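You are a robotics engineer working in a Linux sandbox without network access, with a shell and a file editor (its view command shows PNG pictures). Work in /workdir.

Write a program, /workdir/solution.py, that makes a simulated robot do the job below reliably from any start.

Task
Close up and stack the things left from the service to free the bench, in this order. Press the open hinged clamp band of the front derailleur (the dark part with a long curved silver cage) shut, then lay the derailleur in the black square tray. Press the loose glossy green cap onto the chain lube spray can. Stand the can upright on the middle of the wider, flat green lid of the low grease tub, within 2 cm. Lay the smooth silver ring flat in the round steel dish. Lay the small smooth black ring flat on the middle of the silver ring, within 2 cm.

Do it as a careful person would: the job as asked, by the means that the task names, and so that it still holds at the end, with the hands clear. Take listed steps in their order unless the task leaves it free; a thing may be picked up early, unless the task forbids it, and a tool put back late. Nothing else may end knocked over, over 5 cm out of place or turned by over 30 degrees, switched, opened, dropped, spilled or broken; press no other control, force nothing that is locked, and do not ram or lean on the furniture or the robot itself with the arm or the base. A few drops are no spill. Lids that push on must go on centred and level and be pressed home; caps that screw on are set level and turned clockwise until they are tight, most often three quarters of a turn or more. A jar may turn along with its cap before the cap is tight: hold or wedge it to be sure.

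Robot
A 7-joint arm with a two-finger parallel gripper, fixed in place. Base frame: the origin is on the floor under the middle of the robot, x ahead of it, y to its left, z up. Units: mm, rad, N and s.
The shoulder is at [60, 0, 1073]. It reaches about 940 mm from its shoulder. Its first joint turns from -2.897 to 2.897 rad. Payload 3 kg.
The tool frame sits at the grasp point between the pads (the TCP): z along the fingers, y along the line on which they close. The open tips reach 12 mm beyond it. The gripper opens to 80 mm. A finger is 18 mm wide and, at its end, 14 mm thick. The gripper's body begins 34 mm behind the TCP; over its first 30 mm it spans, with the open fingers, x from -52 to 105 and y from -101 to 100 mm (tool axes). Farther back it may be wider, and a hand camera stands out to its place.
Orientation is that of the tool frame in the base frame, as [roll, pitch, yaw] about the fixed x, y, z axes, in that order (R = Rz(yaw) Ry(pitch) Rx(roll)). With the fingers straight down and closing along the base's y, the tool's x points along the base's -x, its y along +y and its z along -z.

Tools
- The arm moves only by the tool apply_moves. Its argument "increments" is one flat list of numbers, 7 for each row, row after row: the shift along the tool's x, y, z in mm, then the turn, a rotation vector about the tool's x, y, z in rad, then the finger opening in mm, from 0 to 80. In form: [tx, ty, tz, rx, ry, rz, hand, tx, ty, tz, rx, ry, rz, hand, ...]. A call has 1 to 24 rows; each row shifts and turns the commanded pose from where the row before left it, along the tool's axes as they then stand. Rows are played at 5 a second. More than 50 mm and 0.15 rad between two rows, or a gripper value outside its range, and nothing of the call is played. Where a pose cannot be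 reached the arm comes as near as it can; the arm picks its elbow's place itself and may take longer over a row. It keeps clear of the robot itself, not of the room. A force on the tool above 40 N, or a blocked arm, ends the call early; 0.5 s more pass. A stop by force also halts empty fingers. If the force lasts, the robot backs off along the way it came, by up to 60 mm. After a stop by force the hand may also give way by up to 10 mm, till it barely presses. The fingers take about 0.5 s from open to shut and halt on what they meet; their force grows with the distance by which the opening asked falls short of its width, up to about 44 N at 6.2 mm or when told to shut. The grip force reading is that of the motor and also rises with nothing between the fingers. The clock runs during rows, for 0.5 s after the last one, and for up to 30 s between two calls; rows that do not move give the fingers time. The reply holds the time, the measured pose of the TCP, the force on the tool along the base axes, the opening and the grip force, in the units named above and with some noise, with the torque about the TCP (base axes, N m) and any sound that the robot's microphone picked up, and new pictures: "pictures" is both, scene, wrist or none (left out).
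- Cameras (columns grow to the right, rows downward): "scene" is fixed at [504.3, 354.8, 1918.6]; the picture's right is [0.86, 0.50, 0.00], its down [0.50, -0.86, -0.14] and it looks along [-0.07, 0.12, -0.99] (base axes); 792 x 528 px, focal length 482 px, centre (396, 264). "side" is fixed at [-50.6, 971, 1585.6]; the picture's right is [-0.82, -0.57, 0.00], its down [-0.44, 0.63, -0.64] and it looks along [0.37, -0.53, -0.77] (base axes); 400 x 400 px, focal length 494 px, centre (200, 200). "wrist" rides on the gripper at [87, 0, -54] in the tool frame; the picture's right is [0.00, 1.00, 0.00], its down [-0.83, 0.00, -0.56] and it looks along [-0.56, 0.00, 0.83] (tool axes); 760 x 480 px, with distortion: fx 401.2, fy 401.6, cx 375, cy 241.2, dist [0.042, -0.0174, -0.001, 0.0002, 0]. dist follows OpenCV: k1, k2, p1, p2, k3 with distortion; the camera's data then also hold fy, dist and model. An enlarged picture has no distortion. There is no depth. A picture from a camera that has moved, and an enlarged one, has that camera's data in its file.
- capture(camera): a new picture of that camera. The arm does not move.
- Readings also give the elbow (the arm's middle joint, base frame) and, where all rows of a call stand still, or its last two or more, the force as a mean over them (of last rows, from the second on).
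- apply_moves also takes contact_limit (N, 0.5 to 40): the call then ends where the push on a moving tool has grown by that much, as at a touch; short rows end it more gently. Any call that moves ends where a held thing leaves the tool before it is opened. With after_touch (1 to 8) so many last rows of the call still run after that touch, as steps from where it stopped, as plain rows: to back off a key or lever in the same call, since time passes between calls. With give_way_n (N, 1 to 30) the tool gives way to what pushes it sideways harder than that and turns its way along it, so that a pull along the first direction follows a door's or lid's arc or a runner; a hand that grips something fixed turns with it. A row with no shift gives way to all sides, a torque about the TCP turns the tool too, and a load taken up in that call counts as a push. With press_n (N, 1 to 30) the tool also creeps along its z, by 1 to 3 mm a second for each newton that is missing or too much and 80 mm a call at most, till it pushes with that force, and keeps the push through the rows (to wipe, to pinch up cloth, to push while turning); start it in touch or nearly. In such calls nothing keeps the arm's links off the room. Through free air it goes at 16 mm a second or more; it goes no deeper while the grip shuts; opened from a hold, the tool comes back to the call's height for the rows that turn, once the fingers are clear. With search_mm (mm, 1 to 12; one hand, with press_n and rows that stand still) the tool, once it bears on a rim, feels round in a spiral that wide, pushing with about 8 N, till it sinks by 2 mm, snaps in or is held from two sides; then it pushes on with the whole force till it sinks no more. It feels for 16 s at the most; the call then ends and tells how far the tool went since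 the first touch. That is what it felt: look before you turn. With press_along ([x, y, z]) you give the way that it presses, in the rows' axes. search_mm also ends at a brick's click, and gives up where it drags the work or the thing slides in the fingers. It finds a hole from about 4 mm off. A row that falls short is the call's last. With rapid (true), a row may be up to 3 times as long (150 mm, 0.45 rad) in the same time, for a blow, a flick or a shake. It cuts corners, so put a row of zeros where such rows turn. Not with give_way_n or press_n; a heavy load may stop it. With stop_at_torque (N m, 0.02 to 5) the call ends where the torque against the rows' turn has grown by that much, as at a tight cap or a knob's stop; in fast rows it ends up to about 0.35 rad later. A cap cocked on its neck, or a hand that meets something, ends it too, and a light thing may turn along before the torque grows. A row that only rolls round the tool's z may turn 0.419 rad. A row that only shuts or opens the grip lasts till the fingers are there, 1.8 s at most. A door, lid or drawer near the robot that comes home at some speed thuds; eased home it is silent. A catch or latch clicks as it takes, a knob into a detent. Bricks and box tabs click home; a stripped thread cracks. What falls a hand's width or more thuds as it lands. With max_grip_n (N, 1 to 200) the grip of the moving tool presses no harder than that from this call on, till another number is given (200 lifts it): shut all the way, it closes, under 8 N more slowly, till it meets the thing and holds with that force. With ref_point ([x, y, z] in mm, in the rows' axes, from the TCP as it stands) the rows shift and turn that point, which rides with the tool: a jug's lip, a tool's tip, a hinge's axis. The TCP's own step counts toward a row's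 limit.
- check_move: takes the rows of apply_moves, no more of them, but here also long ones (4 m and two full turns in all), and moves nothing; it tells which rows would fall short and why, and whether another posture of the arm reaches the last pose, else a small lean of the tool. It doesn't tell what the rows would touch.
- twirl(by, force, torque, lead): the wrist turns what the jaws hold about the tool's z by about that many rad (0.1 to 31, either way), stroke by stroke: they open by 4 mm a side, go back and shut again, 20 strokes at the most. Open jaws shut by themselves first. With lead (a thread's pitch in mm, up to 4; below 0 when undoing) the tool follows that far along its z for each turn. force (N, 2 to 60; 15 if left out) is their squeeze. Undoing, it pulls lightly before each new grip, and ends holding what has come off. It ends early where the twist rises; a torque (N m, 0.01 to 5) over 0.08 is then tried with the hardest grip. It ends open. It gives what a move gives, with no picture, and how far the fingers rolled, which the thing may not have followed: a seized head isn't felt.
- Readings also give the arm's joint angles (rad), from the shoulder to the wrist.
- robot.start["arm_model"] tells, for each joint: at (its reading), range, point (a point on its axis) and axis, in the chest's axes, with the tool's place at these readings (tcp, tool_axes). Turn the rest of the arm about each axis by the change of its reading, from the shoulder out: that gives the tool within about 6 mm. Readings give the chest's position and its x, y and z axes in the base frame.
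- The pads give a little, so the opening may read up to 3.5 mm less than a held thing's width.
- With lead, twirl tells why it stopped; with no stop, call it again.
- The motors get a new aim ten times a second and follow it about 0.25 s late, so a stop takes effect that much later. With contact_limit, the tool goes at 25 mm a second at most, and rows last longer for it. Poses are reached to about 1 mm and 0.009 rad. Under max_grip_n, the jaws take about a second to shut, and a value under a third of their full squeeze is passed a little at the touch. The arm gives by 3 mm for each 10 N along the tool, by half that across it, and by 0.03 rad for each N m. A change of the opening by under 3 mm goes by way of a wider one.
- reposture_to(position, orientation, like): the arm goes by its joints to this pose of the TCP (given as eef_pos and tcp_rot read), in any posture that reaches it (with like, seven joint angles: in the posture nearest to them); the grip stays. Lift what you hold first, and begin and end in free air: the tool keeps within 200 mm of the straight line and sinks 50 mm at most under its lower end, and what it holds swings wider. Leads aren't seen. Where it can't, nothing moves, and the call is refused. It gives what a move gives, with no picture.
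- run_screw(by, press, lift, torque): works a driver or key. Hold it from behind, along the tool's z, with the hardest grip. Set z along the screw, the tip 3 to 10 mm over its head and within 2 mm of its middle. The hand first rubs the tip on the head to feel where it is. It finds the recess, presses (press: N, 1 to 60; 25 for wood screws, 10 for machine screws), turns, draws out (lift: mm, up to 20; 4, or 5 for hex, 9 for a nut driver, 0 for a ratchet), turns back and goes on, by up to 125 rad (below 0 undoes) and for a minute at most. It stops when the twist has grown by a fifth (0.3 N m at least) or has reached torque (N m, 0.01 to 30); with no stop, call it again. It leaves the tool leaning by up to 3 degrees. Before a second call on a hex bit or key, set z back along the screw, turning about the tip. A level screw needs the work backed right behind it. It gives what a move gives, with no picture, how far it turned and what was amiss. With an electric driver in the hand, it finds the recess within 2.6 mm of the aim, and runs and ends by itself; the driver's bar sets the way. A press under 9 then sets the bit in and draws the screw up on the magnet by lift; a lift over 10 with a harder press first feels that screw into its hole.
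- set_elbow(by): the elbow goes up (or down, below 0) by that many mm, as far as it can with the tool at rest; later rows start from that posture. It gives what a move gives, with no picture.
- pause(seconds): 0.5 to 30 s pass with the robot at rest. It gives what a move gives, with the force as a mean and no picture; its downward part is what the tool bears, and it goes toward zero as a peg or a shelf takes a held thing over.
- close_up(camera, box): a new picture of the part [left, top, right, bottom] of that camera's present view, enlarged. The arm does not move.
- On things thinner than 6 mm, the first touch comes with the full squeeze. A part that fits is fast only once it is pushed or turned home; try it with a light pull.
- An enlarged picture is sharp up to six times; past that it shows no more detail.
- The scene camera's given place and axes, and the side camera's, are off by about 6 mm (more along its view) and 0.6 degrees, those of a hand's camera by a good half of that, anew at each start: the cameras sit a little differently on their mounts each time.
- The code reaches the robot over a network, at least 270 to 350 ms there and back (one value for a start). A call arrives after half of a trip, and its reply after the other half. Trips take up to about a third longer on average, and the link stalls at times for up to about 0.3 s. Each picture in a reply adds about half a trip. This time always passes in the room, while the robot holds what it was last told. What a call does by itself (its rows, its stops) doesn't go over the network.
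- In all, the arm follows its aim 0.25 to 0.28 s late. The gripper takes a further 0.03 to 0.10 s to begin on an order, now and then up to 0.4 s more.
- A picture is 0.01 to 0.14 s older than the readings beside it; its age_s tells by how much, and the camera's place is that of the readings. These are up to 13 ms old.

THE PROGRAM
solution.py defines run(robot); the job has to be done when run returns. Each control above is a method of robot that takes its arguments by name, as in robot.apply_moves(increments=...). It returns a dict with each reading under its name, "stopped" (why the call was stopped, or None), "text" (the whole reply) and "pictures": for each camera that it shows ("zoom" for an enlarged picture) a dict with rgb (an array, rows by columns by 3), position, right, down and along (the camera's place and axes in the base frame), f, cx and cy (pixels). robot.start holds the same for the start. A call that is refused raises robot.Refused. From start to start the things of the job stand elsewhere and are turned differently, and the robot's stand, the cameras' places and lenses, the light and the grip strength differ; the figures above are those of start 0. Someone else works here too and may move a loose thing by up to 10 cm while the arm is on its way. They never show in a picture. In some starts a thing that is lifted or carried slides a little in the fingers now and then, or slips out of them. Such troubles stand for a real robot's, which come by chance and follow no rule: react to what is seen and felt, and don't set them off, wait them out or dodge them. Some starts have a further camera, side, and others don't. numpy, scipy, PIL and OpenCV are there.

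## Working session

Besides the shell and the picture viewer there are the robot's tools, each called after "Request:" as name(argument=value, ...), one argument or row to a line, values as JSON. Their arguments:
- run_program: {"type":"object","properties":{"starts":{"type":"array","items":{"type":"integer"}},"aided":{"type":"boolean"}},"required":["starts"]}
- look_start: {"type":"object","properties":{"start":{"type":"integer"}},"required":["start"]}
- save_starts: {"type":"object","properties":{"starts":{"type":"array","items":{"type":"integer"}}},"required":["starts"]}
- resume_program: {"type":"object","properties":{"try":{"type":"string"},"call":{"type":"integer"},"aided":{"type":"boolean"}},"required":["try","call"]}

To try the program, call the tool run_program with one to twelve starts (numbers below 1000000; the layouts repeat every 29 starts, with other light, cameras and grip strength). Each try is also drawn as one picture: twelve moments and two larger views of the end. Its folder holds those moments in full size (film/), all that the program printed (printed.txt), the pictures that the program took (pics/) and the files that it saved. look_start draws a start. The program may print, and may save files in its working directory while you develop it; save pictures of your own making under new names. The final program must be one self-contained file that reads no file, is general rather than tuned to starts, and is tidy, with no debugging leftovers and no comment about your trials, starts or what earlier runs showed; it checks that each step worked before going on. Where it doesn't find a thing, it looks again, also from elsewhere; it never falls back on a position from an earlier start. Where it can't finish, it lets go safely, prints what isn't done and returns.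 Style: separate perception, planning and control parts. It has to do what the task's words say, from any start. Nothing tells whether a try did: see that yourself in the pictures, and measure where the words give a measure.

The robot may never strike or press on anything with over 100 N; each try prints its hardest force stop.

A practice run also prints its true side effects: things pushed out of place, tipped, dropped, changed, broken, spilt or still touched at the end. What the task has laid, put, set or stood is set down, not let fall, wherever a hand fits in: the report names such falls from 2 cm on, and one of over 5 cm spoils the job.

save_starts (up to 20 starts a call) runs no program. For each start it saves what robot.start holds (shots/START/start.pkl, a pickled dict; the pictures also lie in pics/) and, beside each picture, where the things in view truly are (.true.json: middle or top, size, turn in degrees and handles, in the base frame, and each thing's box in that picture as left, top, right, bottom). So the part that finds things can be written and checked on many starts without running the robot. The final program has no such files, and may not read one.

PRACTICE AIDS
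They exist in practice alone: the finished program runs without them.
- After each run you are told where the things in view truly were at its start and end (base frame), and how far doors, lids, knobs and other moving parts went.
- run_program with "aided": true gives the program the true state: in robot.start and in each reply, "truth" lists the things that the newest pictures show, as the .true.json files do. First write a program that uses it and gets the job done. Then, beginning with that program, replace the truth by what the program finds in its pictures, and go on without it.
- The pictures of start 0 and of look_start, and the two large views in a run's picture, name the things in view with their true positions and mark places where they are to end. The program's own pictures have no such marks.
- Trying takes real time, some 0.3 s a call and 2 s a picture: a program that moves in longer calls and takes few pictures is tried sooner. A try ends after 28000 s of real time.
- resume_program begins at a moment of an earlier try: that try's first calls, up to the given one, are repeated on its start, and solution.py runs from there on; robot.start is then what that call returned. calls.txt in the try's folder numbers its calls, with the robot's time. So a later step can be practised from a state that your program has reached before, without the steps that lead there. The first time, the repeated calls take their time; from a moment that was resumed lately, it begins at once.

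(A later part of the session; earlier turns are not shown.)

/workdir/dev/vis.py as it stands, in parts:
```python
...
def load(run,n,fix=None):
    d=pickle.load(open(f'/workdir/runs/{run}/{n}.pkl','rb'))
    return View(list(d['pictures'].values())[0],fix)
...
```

```bash
cd /workdir && cat src/p1_perception.py
```

```text
# ======================================================================================
# Perception: cameras, the shapes of the things, and finding those shapes in pictures
# ======================================================================================


class View:
    """One picture and its camera; mount is a measured correction of the camera's pose."""

    def __init__(self, picture, mount=None):
        self.rgb = picture["rgb"]
        self.height, self.width = self.rgb.shape[:2]
        axes = np.column_stack([picture["right"], picture["down"], picture["along"]])
        self.given = Pose(picture["position"], Rotation.from_matrix(axes).as_matrix())
        self.pose = self.given @ (mount or Pose())
        self.focal = np.array([picture["f"], picture.get("fy", picture["f"])])
        self.centre = np.array([picture["cx"], picture["cy"]]) - 0.5
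        self.distortion = picture.get("dist")
        self.usable = np.zeros((self.height, self.width), np.float32)
        self.usable[3:-3, 3:-3] = 1
        self.tone = np.log(self.rgb.astype(np.float32) + 15)
        self._slopes = None

    def project(self, points):
        c = self.pose.local(points)
        n = c[..., :2] / np.maximum(c[..., 2:], 1.0)
        if self.distortion is not None:
            k1, k2, p1, p2 = self.distortion[:4]
            x, y = n[..., 0], n[..., 1]
            r = np.minimum(x * x + y * y, 2.0)
            gain = 1 + k1 * r + k2 * r * r
            n = np.stack([x * gain + 2 * p1 * x * y + p2 * (r + 2 * x * x),
                          y * gain + 2 * p2 * x * y + p1 * (r + 2 * y * y)], -1)
        return n * self.focal + self.centre

    def on_plane(self, pixels, z):
        n = (np.asarray(pixels, float).reshape(-1, 2) - self.centre) / self.focal
        if self.distortion is not None:
            n = cv2.undistortPoints(n[:, None], np.eye(3), np.array(self.distortion, float))[:, 0]
        rays = np.column_stack([n, np.ones(len(n))]) @ self.pose.R.T
        return self.pose.p + rays * ((z - self.pose.p[2]) / np.minimum(rays[:, 2:], -1e-3))

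    def mm_per_pixel(self, points):
        return np.maximum(self.pose.local(points)[..., 2], 1.0) / self.focal[0]

    @staticmethod
    def sample(image, pixels):
        grid = np.clip(pixels, -9, 9000).astype(np.float32)
        grid = grid if grid.ndim == 3 else grid[:, None]
        values = cv2.remap(image, grid, None, cv2.INTER_LINEAR)
        return values.reshape(pixels.shape[:-1] + image.shape[2:])

    def sees(self, pixels):
        return self.sample(self.usable, pixels) > 0.99

    def hide(self, points, margin=4):
        """Leave out the part of the picture that the hull of these points covers."""
        points = points[self.pose.local(points)[:, 2] > 8]
        if len(points) > 2:
            hull = cv2.convexHull(np.clip(self.project(points), -4000, 4000).astype(np.int32))
            cv2.fillConvexPoly(self.usable, hull, 0)
            cv2.polylines(self.usable, [hull], True, 0, 2 * margin)

    def colours(self, points):
        """The colours at those of the points that are in view."""
        pixels = self.project(points)
        return self.sample(self.rgb, pixels)[self.sees(pixels)].astype(float) + 1

    @property
    def slopes(self):
        if self._slopes is None:
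            self._slopes = tone_slopes(self.tone, 0.8)
        return self._slopes

    def from_above(self, corner, cells, step):
        """The picture laid flat on a level plane: its tones, and where they are usable."""
        grid = lattice(np.arange(cells[0]), np.arange(cells[1]), [0]) * step + corner
        pixels = self.project(grid).reshape(cells[0], cells[1], 2)
        shrink = step / float(np.median(self.mm_per_pixel(grid[::97])))
        tone = cv2.GaussianBlur(self.tone, (0, 0), 0.4 * shrink) if shrink > 1.2 else self.tone
        return self.sample(tone, pixels), self.sees(pixels)


def tone_slopes(tone, sigma):
    """Slopes of the three colour tones along the columns and along the rows."""
    smooth = cv2.GaussianBlur(tone, (0, 0), sigma)
    return cv2.Scharr(smooth, -1, 1, 0, scale=1 / 32), cv2.Scharr(smooth, -1, 0, 1, scale=1 / 32)


# ---------------------------------------------------------------------------- shapes


def trace(corners, spacing, closed=True):
    """Points and tangents along a polyline."""
    corners = np.asarray(corners, float)
    if closed:
        corners = np.vstack([corners, corners[:1]])
    steps = np.diff(corners, axis=0)
    ends = np.cumsum(np.linalg.norm(steps, axis=1))
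    along = np.arange(spacing / 2, ends[-1], spacing)
    side = np.searchsorted(ends, along)
    tangents = steps[side] / np.linalg.norm(steps[side], axis=1, keepdims=True)
    return corners[side + 1] - tangents * (ends[side] - along)[:, None], tangents


def level(corners, z):
    return np.column_stack([np.asarray(corners, float), np.full(len(corners), float(z))])


def oval(x, y, short, long, degrees, z):
    return Pose([x, y, z], about_z(math.radians(degrees))).world(circle(0.5, 0, 24) * [short, long, 1])


def rounded_box(half_x, half_y, radius, z):
    arc = circle(radius, 0, 24)
    return np.vstack([arc[np.arange(6 * k, 6 * k + 7) % 24] + [sx * (half_x - radius), sy * (half_y - radius), z]
                      for k, (sx, sy) in enumerate([(1, 1), (-1, 1), (-1, -1), (1, -1)])])


def joined(traces):
    return np.vstack([t[0] for t in traces]), np.vstack([t[1] for t in traces])


class Turned:
    """A round thing: its section as (radius, height) corners, with the origin under its foot.

    rims are the circles that show as edges, walls the stretches whose outline shows, and
    marks the circles that are looked for from above.
    """

    def __init__(self, name, section, rims, walls, marks, looks_right):
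        self.name, self.rims, self.walls, self.looks_right = name, rims, walls, looks_right
        self.radius, self.height = np.max(section, axis=0)
        self.turns, self.step = [0.0], min(1.6, self.radius / 14)
        self.marks = [(z, trace(circle(r, 0, 72), 0.7), 1.0) for r, z in marks]
        self.hull = np.vstack([circle(r, z, 20) for r, z in section if r > 0])
        solid = np.zeros((int(self.height * 4) + 17, int(self.radius * 4) + 17), np.uint8)
        cv2.fillPoly(solid, [np.round(np.array(section) * 4 + 8).astype(np.int32)], 1)
        self._solid = solid > 0

    def blocks(self, points, eye, start=1.5):
        """Which of the points (own frame) the thing's own body hides from the eye."""
        rays = eye - points
        rays /= np.linalg.norm(rays, axis=1, keepdims=True)
        along = np.arange(start, math.hypot(2 * self.radius, self.height), 1.0)
        q = points[:, None] + rays[:, None] * along[None, :, None]
        row = np.clip(q[..., 2] * 4 + 8.5, 0, self._solid.shape[0] - 1).astype(int)
        column = np.clip(np.hypot(q[..., 0], q[..., 1]) * 4 + 8.5, 0, self._solid.shape[1] - 1).astype(int)
        return self._solid[row, column].sum(1) > 1

    def edges(self, eye):
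        """Points and tangents (own frame) of the edges that show from the eye."""
        points, tangents = joined([trace(circle(r, z, 72), 1.2 + r / 25) for r, z in self.rims])
        outward = points * [1, 1, 0] / np.hypot(points[:, :1], points[:, 1:2])
        hidden = self.blocks(points + 0.5 * outward, eye) & self.blocks(points - 0.5 * outward, eye)
        traces = [(points[~hidden], tangents[~hidden])]
        away, bearing = math.hypot(eye[0], eye[1]), math.atan2(eye[1], eye[0])
        for r0, z0, r1, z1 in self.walls:
            cosine = (r0 + (r1 - r0) * (eye[2] - z0) / (z1 - z0)) / max(away, 1e-6)
            for side in (-1, 1) if abs(cosine) < 0.95 else ():
                out = heading(bearing + side * math.acos(cosine))
                line, along = trace([out * r0 + UP * z0, out * r1 + UP * z1], 2.0, closed=False)
                hidden = self.blocks(line + out, eye)
                traces.append((line[~hidden], along[~hidden]))
        return joined(traces)


class Outlined:
    """A thing known by lines on it; marks are the level ones that are looked for from above."""

    def __init__(self, name, lines, marks, hull, turns, step, looks_right):
        self.name, self.hull, self.turns, self.step = name, np.array(hull, float), turns, step
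        self.looks_right = looks_right
        self._edges = joined(lines)
        self.marks = marks
        self.radius = np.hypot(self.hull[:, 0], self.hull[:, 1]).max()
        self.height = self.hull[:, 2].max()

    def edges(self, eye):
        return self._edges


def brightness(view, pose, points):
    colours = view.colours(pose.world(points))
    return colours.mean(1) if len(colours) > 3 else np.full(1, np.nan)


def is_green(colours):
    return (colours[..., 1] > 1.16 * colours[..., 0] + 3) & (colours[..., 1] > 1.06 * colours[..., 2] + 2)


def green_share(view, pose, points):
    colours = view.colours(pose.world(points))
    return is_green(colours).mean() if len(colours) > 3 else np.nan


def disc(radius, z):
    return np.vstack([circle(radius * k / 4, z, 10 * k) for k in range(1, 5)])


def looks_black_ring(view, pose):
    band = np.median(brightness(view, pose, circle(15.9, 10, 40)))
    hole = np.median(brightness(view, pose, disc(7, 5)))
    around = np.percentile(brightness(view, pose, circle(23.5, 5, 40)), 35)
    return band < 0.8 * around and band < 0.95 * hole


def looks_silver_ring(view, pose):
    band = brightness(view, pose, circle(18.5, 12, 40))
    around = np.median(brightness(view, pose, circle(31, 6, 40)))
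    return np.percentile(band, 20) > 0.5 * around and not green_share(view, pose, circle(18.5, 12, 40)) > 0.3


def looks_dish(view, pose):
    return np.median(brightness(view, pose, disc(50, 13))) > 0.8 * np.median(brightness(view, pose, circle(88, 20, 60)))


def looks_cap(view, pose):
    return green_share(view, pose, disc(24, 30)) > 0.55


def looks_tub(view, pose):
    return green_share(view, pose, circle(38, 49, 60)) > 0.8


def looks_can(view, pose):
    nozzle = np.median(brightness(view, pose, disc(6, 161)))
    return nozzle > 70 and not green_share(view, pose, disc(24, 142)) > 0.4


def looks_capped_can(view, pose):
    return green_share(view, pose, disc(24, 160)) > 0.55


def looks_tray(view, pose):
    inside = np.median(brightness(view, pose, lattice(np.arange(-70, 71, 14), np.arange(-84, 85, 14), [25])))
    return inside < 0.75 * np.median(brightness(view, pose, trace(rounded_box(108, 124, 20, 25), 8)[0]))


def looks_derailleur(view, pose):
    return np.median(brightness(view, pose, lattice([-6, 0, 6, 12], np.arange(-42, 25, 5), [12]))) < 170


def ring_shape(name, inner, outer, height, looks_right):
    section = [(inner, 0), (outer, 0), (outer, height), (inner, height)]
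    top = [(inner, height), (outer, height)]
    return Turned(name, section, top + [(outer, 0)], [(outer, 0, outer, height)], top, looks_right)


BLACK_RING = ring_shape("black ring", 14.5, 17.35, 9.8, looks_black_ring)
SILVER_RING = ring_shape("silver ring", 14.5, 22.1, 11.8, looks_silver_ring)
DISH = Turned("steel dish", [(0, 0), (64, 0), (74.2, 41.6), (72, 41.6), (63.2, 12.7), (0, 12.7)],
              [(74.2, 41.6), (63.2, 12.7)], [], [(74.2, 41.6), (63.2, 12.7)], looks_dish)
CAP = Turned("green cap", [(0, 0), (32.8, 0), (32.0, 42), (28.5, 45.5), (0, 45.5)],
             [(32.7, 0), (31.5, 43)], [(32.7, 0, 32.0, 42)], [(31.5, 43)], looks_cap)
TUB = Turned("grease tub", [(0, 0), (39, 0), (39, 35), (43, 35), (43, 47.5), (42, 49), (0, 49)],
             [(42.5, 48.6), (38.9, 1.5)], [(39, 0, 39, 35)], [(42.5, 48.5)], looks_tub)
CAN = Turned("spray can", [(0, 0), (32.6, 0), (32.6, 125), (24, 141), (16.5, 146), (16.5, 149.5), (8, 149.5),
                           (8, 161.5), (0, 161.5)],
             [(32.7, 0), (32.5, 124), (16.2, 149.4), (13.1, 149.5), (7.8, 160)], [(32.6, 3, 32.6, 123)],
             [(32.6, 2), (32.5, 124), (16.2, 149.5), (13.1, 149.5), (7.8, 160)], looks_can)
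CAP_SEAT = 130.3
CAPPED_CAN = Turned("capped spray can", [(0, 0), (32.6, 0), (32.6, 172.3), (28.5, 175.8), (0, 175.8)],
                    [(32.6, 0), (32.8, CAP_SEAT), (31.7, 172.8)], [(32.6, 3, 32.6, 123), (32.8, CAP_SEAT, 32, 172)],
                    [(31.7, 173), (32.6, 2)], looks_capped_can)

TRAY_FLOOR, TRAY_RIM, TRAY_INSIDE = 3.5, 34.0, (73.0, 88.0)
TRAY = Outlined("black tray",
                [trace(rounded_box(87.5, 102.8, 13, TRAY_RIM), 4), trace(rounded_box(81.7, 97, 13, TRAY_RIM), 8)],
                [(TRAY_RIM, trace(rounded_box(87.5, 102.8, 13, 0), 1.5), 1.0)],
                np.vstack([rounded_box(88, 103, 13, TRAY_RIM), rounded_box(76, 91, 10, 0)]),
                np.radians(np.arange(0, 180, 3)), 2.5, looks_tray)

# The derailleur's frame: z up from its foot, x along the clamp's hinge towards the cage.
HINGE = np.array([-27.0, -22.7, 17.0])
BAND_RADIUS, BAND_WIDTH, BAND_OPEN = 17.2, 16.0, math.radians(100)
CAGE_TOP = [(-1.4, -85.5), (-4.9, -78.9), (18.6, -65.5), (21.5, -57.5), (34.9, -37.5), (45.2, -13.1), (49.9, 13.2),
            (47.2, 31.4), (37.7, 44.3), (40.4, 52.0), (51.8, 53.2), (65.2, 48.9), (69.1, 42.2), (66.0, 8.0),
            (56.9, -27.5), (40.5, -56.0), (19.8, -74.9)]
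CAGE_HOLES = [(51.3, 43.0, 6.1, 21.9, 77), (56.6, 19.4, 8.0, 20.6, 4), (54.1, -6.2, 6.6, 6.6, 0),
              (50.3, -23.9, 6.7, 6.7, 0), (37.9, -45.8, 9.8, 24.8, 144)]
CAGE_LOW = [(-16.2, -92.0), (-20.2, -84.8), (3.8, -70.7), (6.3, -62.4), (19.5, -41.5), (29.5, -15.0), (34.3, 11.0),
            (31.8, 27.0), (22.3, 40.0), (25.0, 48.5)]
FOOT = [(-12.5, -30), (-9, -43), (-3, -50.5), (4, -52.2), (11, -50), (17, -42), (22, -30), (26, -10), (26, 5),
        (22, 18), (16, 29), (8, 34), (0, 34)]
CABLE_ARM = [(34, 52), (31, 62), (29.5, 75), (30.5, 88), (34.5, 102), (38, 114), (38, 126)]


def derailleur_shape():
    cage = [level(CAGE_TOP, 51.7)] + [oval(*hole, 51.7) for hole in CAGE_HOLES]
    screws = [oval(-3.5, y, 7.4, 7.4, 0, 27.5) for y in (12, 27.3)]
    low = trace(level(CAGE_LOW, 34.5), 2.0, closed=False)
    foot = trace(level(FOOT, 6), 2.0, closed=False)
    lines = [trace(loop, 1.5) for loop in cage + screws + [oval(4.7, -9.6, 15.2, 15.2, 0, 5.5)]] + [low, foot]
    marks = [(51.7, joined([trace(loop, 1.0) for loop in cage]), 3.0), (34.5, low, 1.0), (6, foot, 0.5)]
    clamp = lattice([-35, -19], [-25, 22], [0, 35])
    hull = np.vstack([level(CAGE_TOP, 52), level(CAGE_LOW, 33), level(FOOT, 0), level(CABLE_ARM, 34), clamp])
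    return Outlined("derailleur", lines, marks, hull, np.radians(np.arange(0, 360, 3)), 1.5, looks_derailleur)


DERAILLEUR = derailleur_shape()


# ---------------------------------------------------------------------------- fitting


def edge_profiles(view, points, tangents, offsets):
    """Edge strength across the projected edges, at offsets in mm, for the points in view."""
    pixels = view.project(points)
    along = view.project(points + 0.3 * tangents) - pixels
    scale = view.mm_per_pixel(points)
    length = np.linalg.norm(along, axis=1)
    keep = view.sees(pixels) & (length * scale > 0.05)
    if not keep.any():
        return keep, None, None, None, None
    pixels, scale, along = pixels[keep], scale[keep], along[keep] / length[keep, None]
    normals = along[:, ::-1] * [1, -1]
    spots = pixels[:, None] + normals[:, None] * (offsets[None, :] / scale[:, None])[..., None]
    gx, gy = (view.sample(slope, spots) for slope in view.slopes)
    across = np.linalg.norm(gx * normals[:, None, :1] + gy * normals[:, None, 1:], axis=2)
    askew = np.linalg.norm(gx * along[:, None, :1] + gy * along[:, None, 1:], axis=2)
    return keep, pixels, normals, scale, np.maximum(across - 1.5 * askew, 0) * view.sees(spots)


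def saturated(strength):
    return strength ** 2 / (strength ** 2 + 0.025 ** 2)


def support(view, points, tangents, slack=0.5):
    """How well the picture bears out these edges (0 to 1), and the share of them in view."""
    slack = max(slack, 0.7 * float(np.median(view.mm_per_pixel(points))))
    keep, _, _, _, strength = edge_profiles(view, points, tangents, np.linspace(-slack, slack, 5))
    return (float(saturated(strength.max(1)).mean()) if keep.any() else 0.0), float(keep.mean())


def shape_support(view, shape, pose):
    points, tangents = shape.edges(pose.local(view.pose.p))
    return support(view, pose.world(points), tangents @ pose.R.T)


def edge_matches(view, shape, pose, reach):
    """For the shape's edge points, the nearest clear edge of the picture within reach."""
    points, tangents = shape.edges(pose.local(view.pose.p))
    if len(points) < 8:
        return None
    reach = max(reach, 1.5 * float(view.mm_per_pixel(pose.world(points.mean(0)))))
    offsets = np.linspace(-reach, reach, 31)
    keep, pixels, normals, scale, strength = edge_profiles(view, pose.world(points), tangents @ pose.R.T, offsets)
    if keep.sum() < 8:
        return None
    before, at, after = strength[:, :-2], strength[:, 1:-1], strength[:, 2:]
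    merit = ((at > before) & (at >= after)) * np.sqrt(at) * saturated(at) * np.exp(-(offsets[1:-1] / reach) ** 2)
    rows, best = np.arange(len(at)), merit.argmax(1)
    before, at, after = before[rows, best], at[rows, best], after[rows, best]
    fraction = np.clip(0.5 * (after - before) / np.maximum(2 * at - before - after, 1e-9), -0.5, 0.5)
    shift = (offsets[1:-1][best] + fraction * (offsets[1] - offsets[0])) / scale
    weight = np.sqrt(saturated(at)) * (merit[rows, best] > 0) * scale
    return view, points[keep], pixels + normals * shift[:, None], normals * weight[:, None]


def fit_shape(views, shape, pose, free=False, reaches=(3.0, 1.5, 0.8)):
    """Move the shape onto the pictures' edges: on its support, or freely in space."""
    moves = [0, 1, 2, 3, 4, 5] if free else [0, 1, 5]
    if isinstance(shape, Turned) and not free and abs(pose.axis[2]) > 0.9:
        moves = [0, 1]
    for reach in reaches:
        matches = [m for m in (edge_matches(view, shape, pose, reach) for view in views) if m]
        if not matches:
            break
        middle = pose.world([0, 0, shape.height / 2])

        def moved(x):
            change = np.zeros(6)
            change[moves] = x
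            return pose.turned(change[3:] / 40, middle).shifted(change[:3])

        def misfit(x):
            trial = moved(x)
            terms = [((view.project(trial.world(points)) - pixels) * normals).sum(1)
                     for view, points, pixels, normals in matches]
            return np.concatenate(terms + [0.03 * x])

        pose = moved(least_squares(misfit, np.zeros(len(moves)), loss="cauchy", f_scale=reach / 4, max_nfev=25).x)
    return pose


class Sighting:
    """Where a shape was seen, how well its edges matched, and how much of it was in view."""

    def __init__(self, view, shape, pose):
        self.pose = pose
        self.match, self.share = shape_support(view, shape, pose)


def direction_field(view, corner, cells, step):
    """Edges of the picture laid flat, as complex numbers at twice their normal's angle."""
    tone, usable = view.from_above(corner, cells, step)
    along_y, along_x = tone_slopes(tone, 0.9)
    doubled = ((along_x + 1j * along_y) ** 2).sum(2)
    usable = cv2.erode(usable.astype(np.uint8), np.ones((5, 5)))
    return (doubled / (np.abs(doubled) + 0.035 ** 2) * usable).astype(np.complex64)


def search_upright(view, shape, low, high, base, count=4):
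    """The likeliest upright poses of the shape on a support at height base, within a box."""
    step = shape.step
    pad = shape.radius + 4 * step
    corner = np.array([low[0] - pad, low[1] - pad, base])
    cells = [fft.next_fast_len(int((high[k] - low[k] + 2 * pad) / step)) for k in (0, 1)]
    fields = {z: fft.fft2(direction_field(view, corner + UP * z, cells, step)) for z in {m[0] for m in shape.marks}}
    total = sum(weight for _, _, weight in shape.marks)
    best, best_turn = np.full(cells, -1.0, np.float32), np.zeros(cells, np.float32)
    for turn in shape.turns:
        R, product = about_z(turn), 0
        for z, (points, tangents), weight in shape.marks:
            cell = np.round(points @ R.T / step).astype(int)
            t = tangents @ R.T
            stencil = np.zeros(cells, np.complex64)
            np.add.at(stencil, (cell[:, 0], cell[:, 1]), -(t[:, 0] + 1j * t[:, 1]) ** 2 * weight / total / len(t))
            product = product + fields[z] * np.conj(fft.fft2(stencil))
        score = fft.ifft2(product).real
        best_turn[score > best] = turn
        best = np.maximum(best, score)
    edge = int(pad / step)
    inner = np.zeros(cells, bool)
    inner[edge:-edge, edge:-edge] = True
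    peaks = np.argwhere(inner & (best > 0.2) & (best == ndimage.maximum_filter(best, int(14 / step))))
    found = []
    for i, j in sorted(peaks, key=lambda cell: -best[cell[0], cell[1]])[:60]:
        pose = Pose(corner + [i * step, j * step, 0], about_z(best_turn[i, j]))
        if shape.looks_right(view, pose):
            sighting = Sighting(view, shape, fit_shape([view], shape, pose))
            sighting.score = float(best[i, j])
            found.append(sighting)
            if len(found) == count:
                break
    return sorted(found, key=lambda s: -s.match - s.score)
```

```bash
cd /workdir && cat dev/lib.py dev/base.py dev/vis.py dev/e4.py dev/truth.py dev/mont.py
```

```text
import glob,json,pickle,sys,time
_src=''.join(open(f).read() for f in sorted(glob.glob('/workdir/src/p*.py')))
open('/tmp/sol_cat.py','w').write(_src)
exec(compile(_src,'/tmp/sol_cat.py','exec'))
from mont import mont
def pic(path):
    d=json.load(open(path+'.json')); d['rgb']=np.ascontiguousarray(cv2.imread(path+'.png')[:,:,::-1]); return d
def pkl(run,n):
    return list(pickle.load(open(f'/workdir/runs/{run}/{n}.pkl','rb'))['pictures'].values())[0]
def draw(view,items,crop=None,size=None):
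    im=np.ascontiguousarray(view.rgb[:,:,::-1]).copy(); k=1
    allp=[]
    for shape,pose in items:
        P,_=shape.edges(pose.local(view.pose.p)); allp.append(view.project(pose.world(P)))
    o=np.zeros(2)
    if crop and allp:
        a=np.vstack(allp); c=(a.min(0)+a.max(0))/2; h=max((a.max(0)-a.min(0)).max()*crop/2,20); o=c-h; k=size/(2*h)
        im=cv2.warpAffine(im,np.array([[k,0,-o[0]*k],[0,k,-o[1]*k]]),(size,size),flags=cv2.INTER_CUBIC)
    for uv in allp:
        for u,v in (uv-o)*k:
            if abs(u)<1e4 and abs(v)<1e4: cv2.circle(im,(int(round(u*16)),int(round(v*16))),12,(0,0,255),-1,cv2.LINE_AA,4)
    return im
import math, pickle
import numpy as np, cv2
from scipy.spatial.transform import Rotation as Rot

UP=np.array([0,0,1.])
def unit(v):
    v=np.asarray(v,float); return v/np.linalg.norm(v)
def rot(v): return Rot.from_rotvec(v).as_matrix()
def rz(a): return rot([0,0,a])
def wrap(a): return (a+math.pi)%(2*math.pi)-math.pi
def tool(z,x):
    z=unit(z); x=np.asarray(x,float); x=unit(x-z*(x@z)); return np.column_stack([x,np.cross(z,x),z])
def down(a): return tool([0,0,-1],[math.cos(a),math.sin(a),0])
def hv(a): return np.array([math.cos(a),math.sin(a),0])
CAM=np.array([87,0,-54.]); CAMZ=unit([-0.5623,0,0.8269])
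SH=np.array([60,0,1073.])
def azim(p): return math.atan2(p[1]-SH[1],p[0]-SH[0])
def split(p,R):
    Q=rz(-azim(p))@R
    ax=np.cross([0,0,-1],Q[:,2]); s=np.linalg.norm(ax)
    sw=ax/s*math.atan2(s,-Q[2,2]) if s>1e-9 else np.zeros(3)
    x=(rot(-sw)@Q)[:,0]
    q7=wrap(math.pi-math.atan2(x[1],x[0])+0.785)-0.785
    return sw,q7
def join(p,sw,q7): return rz(azim(p))@rot(sw)@down(math.pi-q7)
class Kin:
    def __init__(s,start):
        m=start['arm_model']; c=np.array(start['chest position'])
        s.q0=np.array(m['at']); s.lim=np.array(m['range']); s.pt=np.array(m['point'])+c
        s.ax=np.array([unit(a) for a in m['axis']]); s.p0=np.array(m['tcp'])+c; s.R0=np.array(m['tool_axes']).T
    def fk(s,q):
        R=np.eye(3); t=np.zeros(3); P=[];A=[]
        for i in range(7):
            P.append(R@s.pt[i]+t); A.append(R@s.ax[i])
            r=cv2.Rodrigues(s.ax[i]*(q[i]-s.q0[i]))[0]; t=t+R@(s.pt[i]-r@s.pt[i]); R=R@r
        return R@s.p0+t,R@s.R0,np.array(P),np.array(A)
    def ik(s,p,R):
        q=np.array([azim(p),0.3,0,1.8,0,0.8,split(p,R)[1]])
        lo=s.lim[:,0]+0.05; hi=s.lim[:,1]-0.05; lo[3]=0.55
        for it in range(60):
            pp,RR,P,A=s.fk(q)
            e=np.r_[(p-pp)/300,cv2.Rodrigues(R@RR.T)[0].ravel()]
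            if np.linalg.norm(e)<1e-3: return q
            J=np.vstack([np.cross(A,pp-P).T/300,A.T]); J[:,2]=0
            dq=J.T@np.linalg.solve(J@J.T+1e-3*np.eye(6),e)
            q=np.clip(q+dq*min(1,0.4/np.abs(dq).max()),lo,hi)
        return None
class Arm:
    def __init__(s,robot):
        s.r=robot; s.take(robot.start); s.cp,s.cR=s.p,s.R; s.hand=min(80,s.last['opening']+0.2); s.n=0
        if 'arm_model' in robot.start: s.kin=Kin(robot.start)
    def take(s,rep):
        s.last=rep; s.p=np.array(rep['eef_pos'],float); s.R=Rot.from_euler('xyz',rep['tcp_rot']).as_matrix(); return rep
    def path(s,p,R,step=45,turn=0.13,p0=None,R0=None):
        p0=s.cp if p0 is None else p0; R0=s.cR if R0 is None else R0; p=np.asarray(p,float)
        a,b=split(p0,R0),split(p,R)
        n=max(1,math.ceil(np.linalg.norm(p-p0)/step))
        while True:
            out=[(p0,R0)]
            for t in np.arange(1,n+1)/n:
                q=p0+(p-p0)*t; out.append((q,join(q,a[0]+(b[0]-a[0])*t,a[1]+(b[1]-a[1])*t)))
            if max(np.linalg.norm(Rot.from_matrix(u[1].T@v[1]).as_rotvec()) for u,v in zip(out,out[1:]))<=turn: return out[1:]
            n+=1
    def rows(s,poses,hand=None):
        hand=s.hand if hand is None else hand
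        out=[]; p0,R0=s.cp,s.cR
        for p,R in poses:
            out.append(list(R0.T@(p-p0))+list(Rot.from_matrix(R0.T@R).as_rotvec())+[hand]); p0,R0=p,R
        return out
    def play(s,rows,**k):
        for i in range(0,len(rows),24):
            kk=dict(k)
            if i+24<len(rows): kk.pop('pictures',None)
            rep=s.take(s.r.apply_moves(increments=[float(x) for r in rows[i:i+24] for x in r],**kk))
            s.hand=rows[i:i+24][-1][6]
            for r in rows[i:i+24]: s.cp=s.cp+s.cR@r[:3]; s.cR=s.cR@rot(r[3:6])
            if rep['stopped']: print('STOP',rep['text']); s.cp,s.cR=s.p,s.R; break
            if 'out of reach' in rep['text']: print([l for l in rep['text'].split('\n') if 'out of reach' in l])
        return rep
    def go(s,p,R=None,hand=None,step=45,turn=0.13,**k):
        R=s.cR if R is None else R; p=np.asarray(p,float)
        rep=s.play(s.rows(s.path(p,R,step,turn),hand),**k)
        print('go',np.round(p,1),'err',np.round(s.p-p,1),'%.3f'%np.linalg.norm(Rot.from_matrix(s.R.T@R).as_rotvec()),'F',rep['force'],'op',rep['opening'],'t',rep['time_s'],'q',np.round(rep['joint angles'],2))
        return rep
    def grip(s,w,**k):
        rep=s.play([[0]*6+[w]]*2,**k); print('grip',w,rep['opening'],rep['gripper_force'],rep['force']); return rep
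    def save(s,name,rep):
        pickle.dump(rep,open(name+'.pkl','wb'))
    def zoom(s,name,target,half):
        Rc=s.R@CT; pc=s.p+s.R@CAM; c=Rc.T@(np.asarray(target)-pc); u=375+401*c[0]/c[2]; v=241+401*c[1]/c[2]; h=401*half/c[2]
        z=s.r.close_up(camera='wrist',box=[max(0,int(u-h*1.2)),max(0,int(v-h)),min(760,int(u+h*1.2)),min(480,int(v+h))]); z["pose"]=(s.p,s.R); s.save(name,z); return z
def find(rep,name):
    for t in rep.get('truth',{}).get('things',[]) if isinstance(rep.get('truth'),dict) else rep.get('truth',[]):
        if t['name']==name: return t
CT=np.column_stack([[0,1,0],np.cross(CAMZ,[0,1,0]),CAMZ])
def look_from(target,dist,R): return np.asarray(target)-R@CAMZ*dist-R@CAM
def lean(a,t): return rz(a)@rot([0,-t,0])@down(0)
def fine(a,p,R=None,tol=0.4,n=3,**k):
    R=a.cR if R is None else R; p=np.asarray(p,float)
    a.cp,a.cR=a.p,a.R
    a.play(a.rows(a.path(p,R,k.pop('step',30)),k.pop('hand',None))+[[0]*6+[a.hand]]*0,**k)
    e=[(p-a.p).round(1)]
    for i in range(n):
        if np.linalg.norm(p-a.p)<tol and np.linalg.norm(Rot.from_matrix(a.R.T@R).as_rotvec())<0.004: break
        a.cp,a.cR=a.p,a.R
        a.play(a.rows([(p,R)])+[[0]*6+[a.hand]]); e.append((p-a.p).round(1))
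    a.cp,a.cR=p,R
    print('fine',*e,Rot.from_matrix(a.R.T@R).as_rotvec().round(3))
def touch(a,d,lim,step=2):
    p0=a.p.copy(); n=math.ceil(d/step)
    r=a.take(a.r.apply_moves(increments=[float(x) for x in (list(a.cR.T@[0,0,-d/n])+[0,0,0,a.hand])*n],contact_limit=lim))
    a.cp=a.p.copy()
    print('touch',(a.p-p0).round(1),'z',a.p[2],'F',r['force'],'T',r['torque'],'op',r['opening'],r['stopped'],[l for l in r['text'].split('\n') if 'sound' in l or 'hear' in l]); return r
def weigh(a):
    r=a.take(a.r.pause(seconds=1.5)); print('weigh',r['force'],r['torque'],r['opening'],r['gripper_force']); return r
from base import *
from scipy.optimize import least_squares
class View:
    def __init__(s,pic,fix=None):
        s.rgb=pic['rgb']; s.h,s.w=s.rgb.shape[:2]
        s.p0=np.array(pic['position'],float)
        u,_,vt=np.linalg.svd(np.column_stack([pic['right'],pic['down'],pic['along']])); s.R0=u@vt
        s.f=np.array([pic['f'],pic.get('fy',pic['f'])]); s.c=np.array([pic['cx'],pic['cy']])-0.5
        s.dist=pic.get('dist'); s.set(np.zeros(6) if fix is None else fix)
    def set(s,fix):
        s.p=s.p0+s.R0@fix[:3]; s.R=s.R0@rot(fix[3:6])
    def project(s,P):
        c=(P-s.p)@s.R; z=np.maximum(c[...,2:],1e-3); n=c[...,:2]/z
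        if s.dist is not None:
            k1,k2,p1,p2=s.dist[:4]; x,y=n[...,0],n[...,1]; r=np.minimum(x*x+y*y,2); g=1+k1*r+k2*r*r
            n=np.stack([x*g+2*p1*x*y+p2*(r+2*x*x),y*g+p1*(r+2*y*y)+2*p2*x*y],-1)
        return n*s.f+s.c
    def rays(s,uv):
        n=(np.asarray(uv,float)-s.c)/s.f
        if s.dist is not None:
            n=cv2.undistortPoints(n.reshape(-1,1,2),np.eye(3),np.array(s.dist)).reshape(n.shape)
        return np.concatenate([n,np.ones(n.shape[:-1]+(1,))],-1)@s.R.T
    def on_plane(s,uv,z):
        d=s.rays(uv); return s.p+d*((z-s.p[2])/d[...,2:])
    def plan(s,img,origin,size,res,R=np.eye(3)):
        g=np.stack(np.meshgrid(np.arange(size[0])*res,np.arange(size[1])*res,indexing='xy'),-1)
        uv=s.project(np.asarray(origin)+g@R[:,:2].T).astype(np.float32)
        ok=(uv[...,0]>1)&(uv[...,0]<s.w-2)&(uv[...,1]>1)&(uv[...,1]<s.h-2)
        return cv2.remap(img,uv[...,0],uv[...,1],cv2.INTER_LINEAR,borderMode=cv2.BORDER_REPLICATE),ok
def load(run,n,fix=None):
    d=pickle.load(open(f'/workdir/runs/{run}/{n}.pkl','rb'))
    return View(list(d['pictures'].values())[0],fix)
def texture_ties(views,centre,half,res,reach):
    n=int(2*half/res); o=np.array(centre)-[half,half,0]; P=[]
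    for v in views:
        g=cv2.cvtColor(v.rgb,cv2.COLOR_RGB2GRAY).astype(np.float32)
        im,ok=v.plan(np.log(g+10),o,(n,n),res)
        dark=cv2.dilate((im<np.median(im[ok])-0.55).astype(np.uint8),np.ones((9,9)))>0 if ok.any() else ok
        P.append((cv2.GaussianBlur(im,(0,0),0.6/res)-cv2.GaussianBlur(im,(0,0),3/res),ok&~dark,ok))
    w=int(14/res); r=int(reach/res); out=[]
    for i in range(len(views)):
      for j in range(i+1,len(views)):
        for y in range(w+r,n-w-r,w):
          for x in range(w+r,n-w-r,w):
            if not(P[i][1][y-w:y+w,x-w:x+w].all() and P[j][1][y-w:y+w,x-w:x+w].all()): continue
            m=cv2.matchTemplate(P[j][0][y-w-r:y+w+r,x-w-r:x+w+r],P[i][0][y-w:y+w,x-w:x+w],cv2.TM_CCOEFF_NORMED)
            b,a=np.unravel_index(m.argmax(),m.shape)
            if m[b,a]<0.7 or min(a,b)==0 or max(a,b)==2*r: continue
            q=m[b-1:b+2,a-1:a+2]; g=np.array([q[1,2]-q[1,0],q[2,1]-q[0,1]])/2
            xy=(q[2,2]+q[0,0]-q[0,2]-q[2,0])/4
            H=-np.array([[q[1,2]+q[1,0]-2*q[1,1],xy],[xy,q[2,1]+q[0,1]-2*q[1,1]]])
            e,V=np.linalg.eigh(H)
            if e[0]<=1e-4: continue
            d=np.linalg.solve(H,g)
            if np.abs(d).max()>1.5: continue
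            A=o+np.array([x,y,0])*res; B=A+np.array([a-r+d[0],b-r+d[1],0])*res
            out.append((i,j,views[i].rays(views[i].project(A))@views[i].R,views[j].rays(views[j].project(B))@views[j].R,(V*np.sqrt(e/e[1])).T))
    return [(views[i],views[j],a,b,W) for i,j,a,b,W in out]
def solve_mount(ties,x0,z0):
    p=[np.array([t[k].p0 for t in ties]) for k in (0,1)]; R=[np.array([t[k].R0 for t in ties]) for k in (0,1)]
    d=[np.array([t[k] for t in ties]) for k in (2,3)]; W=np.array([t[4] for t in ties])
    def res(x):
        Q=[]
        for k in (0,1):
            o=p[k]+R[k]@x[:3]; r=np.einsum('nij,nj->ni',R[k],d[k]@rot(x[3:6]).T); Q.append((o+r*((x[6]-o[:,2:])/r[:,2:]))[:,:2])
        return np.einsum('nij,nj->ni',W,Q[0]-Q[1]).ravel()
    x=np.r_[x0,z0]
    for sc in (3,1,0.3): x=least_squares(res,x,loss='cauchy',f_scale=sc,x_scale=[1,1,1,.003,.003,.003,1]).x
    return x,res(x)
def run(robot):
    a=Arm(robot)
    Z=759.6
    T={t['name']:t for t in robot.start['truth']}
    def st(*names):
        r=a.r.capture(camera='wrist')
        for t in r['truth']:
            T[t['name']]=t
            if t['name'] in names: print('   ',t['name'],t.get('centre'),t.get('yaw'),t.get('tilt'),t.get('now'))
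    def frame():
        t=T['front derailleur']; Rd=rz(math.radians(t['yaw'])); od=np.r_[t['centre'][:2],Z]
        return Rd,(lambda *p: od+Rd@np.array(p,float))
    Rd,D=frame()
    R=tool([0,0,-1],Rd[:,1])
    a.go(D(-27,-55,200),R,hand=0)
    a.go(D(-27,-55,100)); fine(a,D(-27,-50,66.5),R)
    P=np.array([-22.7,17]); poses=[]
    for f in np.radians(np.arange(100,39,-5)):
        E=P+39*np.array([math.cos(f),math.sin(f)])+4*np.array([-math.sin(f),math.cos(f)])
        poses.append((D(-27,E[0]-9,E[1]+12.5),R))
    for f in np.radians(np.arange(5,36,5)):
        E=P+np.array([[math.cos(f),math.sin(f)],[-math.sin(f),math.cos(f)]])@[11,28.5]
        poses.append((D(-27,E[0]+9,E[1]+12.5),R))
    a.play(a.rows(poses),contact_limit=15); st('front derailleur','derailleur clamp band')
    a.go(D(-27,6,56),step=5); a.go(D(-27,-4.7,56),step=5)
    touch(a,16,10,1); weigh(a); st('front derailleur','derailleur clamp band')
    a.go(D(-27,-30,150)); st('front derailleur','derailleur clamp band')
    Rd,D=frame(); R=tool([0,0,-1],Rd[:,1])
    a.go(D(-27,-14,70),R,hand=26); fine(a,D(-27,-14,48),R); weigh(a)
    touch(a,24,6); a.grip(0); st('front derailleur','derailleur clamp band')
    a.go(a.cp+[0,0,70],step=10); weigh(a); st('front derailleur','derailleur clamp band')
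    t=T['gear tray']; Rt=rz(math.radians(t['yaw'])); ot=np.r_[t.get('top',t.get('centre'))[:2],Z]
    a.go(ot+Rt@[-27,10,100],tool([0,0,-1],Rt[:,1]),step=25); st('front derailleur','derailleur clamp band','jockey wheel')
    a.go(a.cp-[0,0,55],step=15); touch(a,24,4); weigh(a); a.grip(26); a.go(a.cp+[0,0,100],step=15); st('front derailleur','derailleur clamp band','jockey wheel')
    # cap
    c=np.array(T['lid']['centre']); R=lean(azim(c)+math.pi,0)
    a.go([a.cp[0],a.cp[1],1000]); a.go([c[0],c[1],1000],R,hand=80); a.go([c[0],c[1],850]); fine(a,[c[0],c[1],825],R); weigh(a)
    touch(a,38,6); a.grip(0); st('lid')
    a.go([c[0],c[1],990],step=20); weigh(a); st('lid')
    c=np.array(T['chain lube can']['centre'])
    a.go([c[0],c[1],990],step=20); st('lid','chain lube can'); fine(a,[c[0],c[1],955],R); st('lid','chain lube can')
    touch(a,48,5); weigh(a); st('lid','chain lube can')
    r=touch(a,20,15,1); weigh(a); st('lid','chain lube can'); print(r['text'])
    r=touch(a,10,15,1); weigh(a); st('lid','chain lube can'); print(r['text'])
    a.go(a.cp+[0,0,30],step=3); weigh(a); st('lid','chain lube can')
import json,glob,pickle,numpy as np
def truth(s):
    out={}
    for f in sorted(glob.glob(f'/workdir/shots/{s}/pics/*.true.json')):
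        for t in json.load(open(f))['things']:
            out.setdefault(t['name'],t)
    return out
def start(s): return pickle.load(open(f'/workdir/shots/{s}/start.pkl','rb'))
import cv2,numpy as np,sys
def mont(ims,cols,size=None):
    if size is None: size=(max(i.shape[1] for i in ims),max(i.shape[0] for i in ims))
    out=[]
    for im in ims:
        s=min(size[0]/im.shape[1],size[1]/im.shape[0])
        if abs(s-1)>1e-6: im=cv2.resize(im,None,fx=s,fy=s,interpolation=cv2.INTER_AREA if s<1 else cv2.INTER_CUBIC)
        c=np.zeros((size[1],size[0],3),np.uint8); c[:im.shape[0],:im.shape[1]]=im[:size[1],:size[0]]; out.append(c)
    while len(out)%cols: out.append(np.zeros_like(out[0]))
    return np.vstack([np.hstack(out[i:i+cols]) for i in range(0,len(out),cols)])
if __name__=='__main__':
    out=sys.argv[1]; cols=int(sys.argv[2]); w=int(sys.argv[3]); h=int(sys.argv[4])
    ims=[]
    for f in sys.argv[5:]:
        im=cv2.imread(f); cv2.putText(im,f[-28:],(5,18),0,0.6,(0,0,255),2); ims.append(im)
    cv2.imwrite(out,mont(ims,cols,(w,h)))
```

View /workdir/start0/pics/000_scene.png

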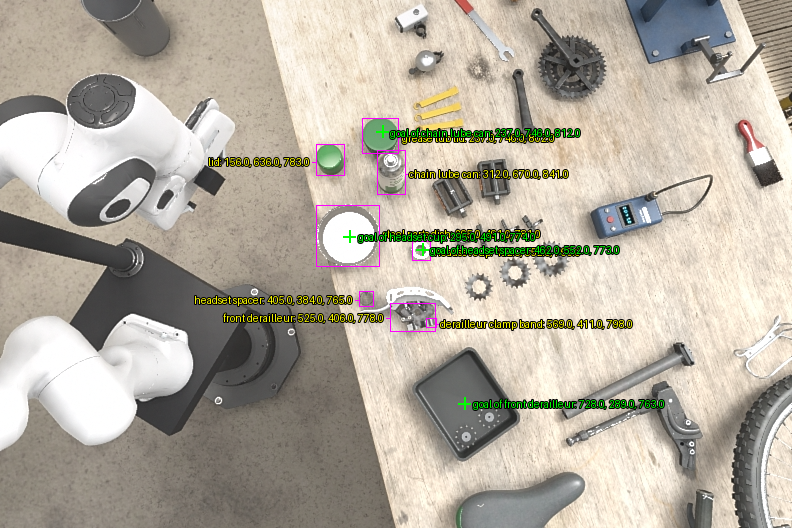

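View /workdir/start0/pics/000_wrist.png

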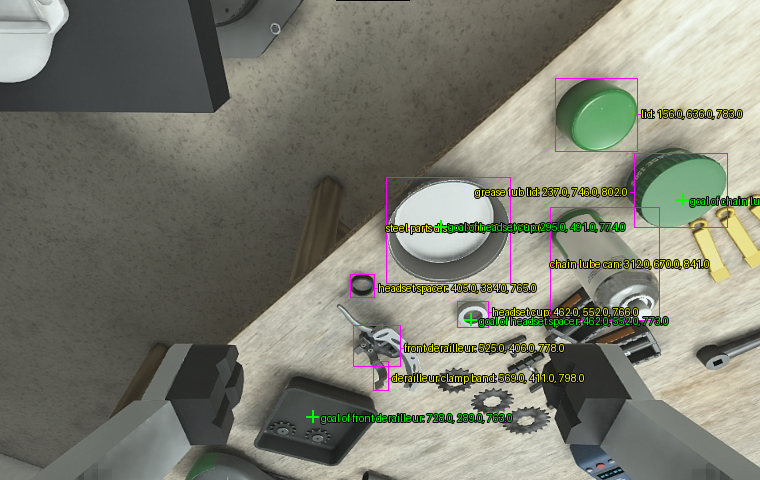

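```bash
cd /workdir && ls runs runs/* | head -100; ls shots/0 shots/0/pics; cat dev/t7.py; python -c "
import json;d=json.load(open('shots/0/pics/000_scene.true.json'))
print(d.keys())
for t in d['things']: print(t)
"
```

```text
runs:
003_start0
004_start0
005_start0
006_start0
007_start0
008_start0
009_start8

runs/003_start0:
calls.txt
film
film.png
pics
printed.txt
solution.py
w0.pkl
w1.pkl
w2.pkl
w3.pkl
w4.pkl
w5.pkl
z0.pkl
z1.pkl
z2.pkl
z3.pkl
z4.pkl
z5.pkl

runs/004_start0:
calls.txt
film
film.png
pics
printed.txt
solution.py

runs/005_start0:
blk0.pkl
blk1.pkl
calls.txt
can0.pkl
can1.pkl
can2.pkl
can3.pkl
can4.pkl
cap0.pkl
cap1.pkl
cap2.pkl
der0.pkl
der1.pkl
der2.pkl
der3.pkl
der4.pkl
der5.pkl
der7.pkl
dish0.pkl
dish1.pkl
dish2.pkl
film
film.png
pics
printed.txt
sil0.pkl
sil1.pkl
sil2.pkl
solution.py
tray0.pkl
tray1.pkl
tub0.pkl
tub1.pkl
tub2.pkl

runs/006_start0:
calls.txt
film
film.png
pics
printed.txt
solution.py

runs/007_start0:
calls.txt
film
film.png
pics
printed.txt
solution.py

runs/008_start0:
calls.txt
film
film.png
pics
printed.txt
solution.py

runs/009_start8:
calls.txt
film
shots/0:
pics
start.pkl

shots/0/pics:
000_scene.json
000_scene.png
000_scene.true.json
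000_side.json
000_side.png
000_side.true.json
000_wrist.json
000_wrist.png
000_wrist.true.json
from lib import *
fix=np.load('fix0.npy'); Z=fix[6]; M=Pose(fix[:3],rot(fix[3:6]))
run='005_start0'
def scan(vs,pose,make,x0,steps):
    x=np.array(x0,float)
    for reach in steps:
        P0,T0=make(x); sh=Outlined('',[(P0,T0)],[],[[0,0,1]],[0],1,None)
        ms=[m for m in (edge_matches(v,sh,pose,reach) for v in vs) if m]
        idx=[[np.argmin(np.linalg.norm(P0-p,axis=1)) for p in m[1]] for m in ms]
        def res(y):
            P=make(y)[0]; return np.concatenate([((m[0].project(pose.world(P[i]))-m[2])*m[3]).sum(1) for m,i in zip(ms,idx)])
        x=least_squares(res,x,loss='cauchy',f_scale=reach/4).x
    print(x.round(2),np.median(np.abs(res(x))).round(2))
def circ(x):
    c=circle(1,0,80); return c*x[3]+x[:3],np.cross(UP,c)
vs=[View(pkl(run,n),M) for n in 'der0 der1 der2 der3 der4'.split()]
pose=Pose([524.63,406.39,Z],about_z(math.radians(133.95)))
for x in ([-3.5,11.5,29,3.6],[-3.5,27,29,3.6],[4.7,-9.5,7,7.5]): scan(vs,pose,circ,x,(2,1,.5,.5))
for C,z in ((CAGE_LOW,36),(FOOT,7)):
    P,T=trace(level(C,0),1.5,False); scan(vs,pose,lambda x:(P+x,T),[0,0,z],(2,1,.5,.5))
vs=[View(pkl(run,n),M) for n in 'dish0 dish1 dish2'.split()]
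pose=Pose([294.2,492.2,Z])
for x in ([0,0,41.6,74.3],[0,0,4,65]): scan(vs,pose,circ,x,(4,2,1,1))
dict_keys(['time_s', 'things'])
{'name': 'derailleur clamp band', 'centre': [569.0, 411.0, 798.0], 'handles': [[568.0, 410.0, 816.0]], 'moves': 'turns', 'axis': [-0.69, 0.72, 0.0], 'pivot': [560.0, 402.0, 777.0], 'now': 100.0, 'shut_open': [0.0, 100.0], 'box': [426, 318, 436, 327]}
{'name': 'front derailleur', 'centre': [525.0, 406.0, 778.0], 'size': [71.0, 106.0, 37.0], 'yaw': 134.0, 'tilt': 0, 'foot_top_z': [760.0, 797.0], 'box': [390, 303, 435, 331]}
{'name': 'gear tray', 'top': [728.0, 289.0, 763.0], 'size': [146.0, 176.0], 'yaw': 64.0}
{'name': 'chain lube can', 'centre': [312.0, 670.0, 841.0], 'size': [66.0, 66.0, 162.0], 'yaw': 77.0, 'tilt': 0, 'foot_top_z': [760.0, 921.0], 'box': [377, 150, 405, 194]}
{'name': 'grease tub lid', 'centre': [237.0, 746.0, 802.0], 'size': [86.0, 86.0, 14.0], 'yaw': -45.0, 'tilt': 0, 'foot_top_z': [795.0, 809.0], 'box': [362, 118, 398, 153]}
{'name': 'headset cup', 'centre': [462.0, 552.0, 766.0], 'size': [45.0, 45.0, 12.0], 'yaw': 40.0, 'tilt': 0, 'foot_top_z': [760.0, 772.0], 'box': [412, 241, 430, 260]}
{'name': 'parts dish', 'top': [295.0, 491.0, 774.0], 'size': [94.0, 94.0], 'yaw': 46.0}
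{'name': 'headset spacer', 'centre': [405.0, 384.0, 765.0], 'size': [35.0, 35.0, 10.0], 'yaw': 177.0, 'tilt': 0, 'foot_top_z': [760.0, 770.0], 'box': [359, 291, 373, 306]}
{'name': 'steel parts dish', 'centre': [295.0, 491.0, 781.0], 'size': [150.0, 146.0, 42.0], 'yaw': 46.0, 'tilt': 0, 'foot_top_z': [760.0, 802.0], 'box': [316, 205, 379, 266]}
{'name': 'lid', 'centre': [156.0, 636.0, 783.0], 'size': [66.0, 66.0, 46.0], 'yaw': -45.0, 'tilt': 0, 'foot_top_z': [760.0, 805.0], 'box': [316, 144, 344, 175]}
```

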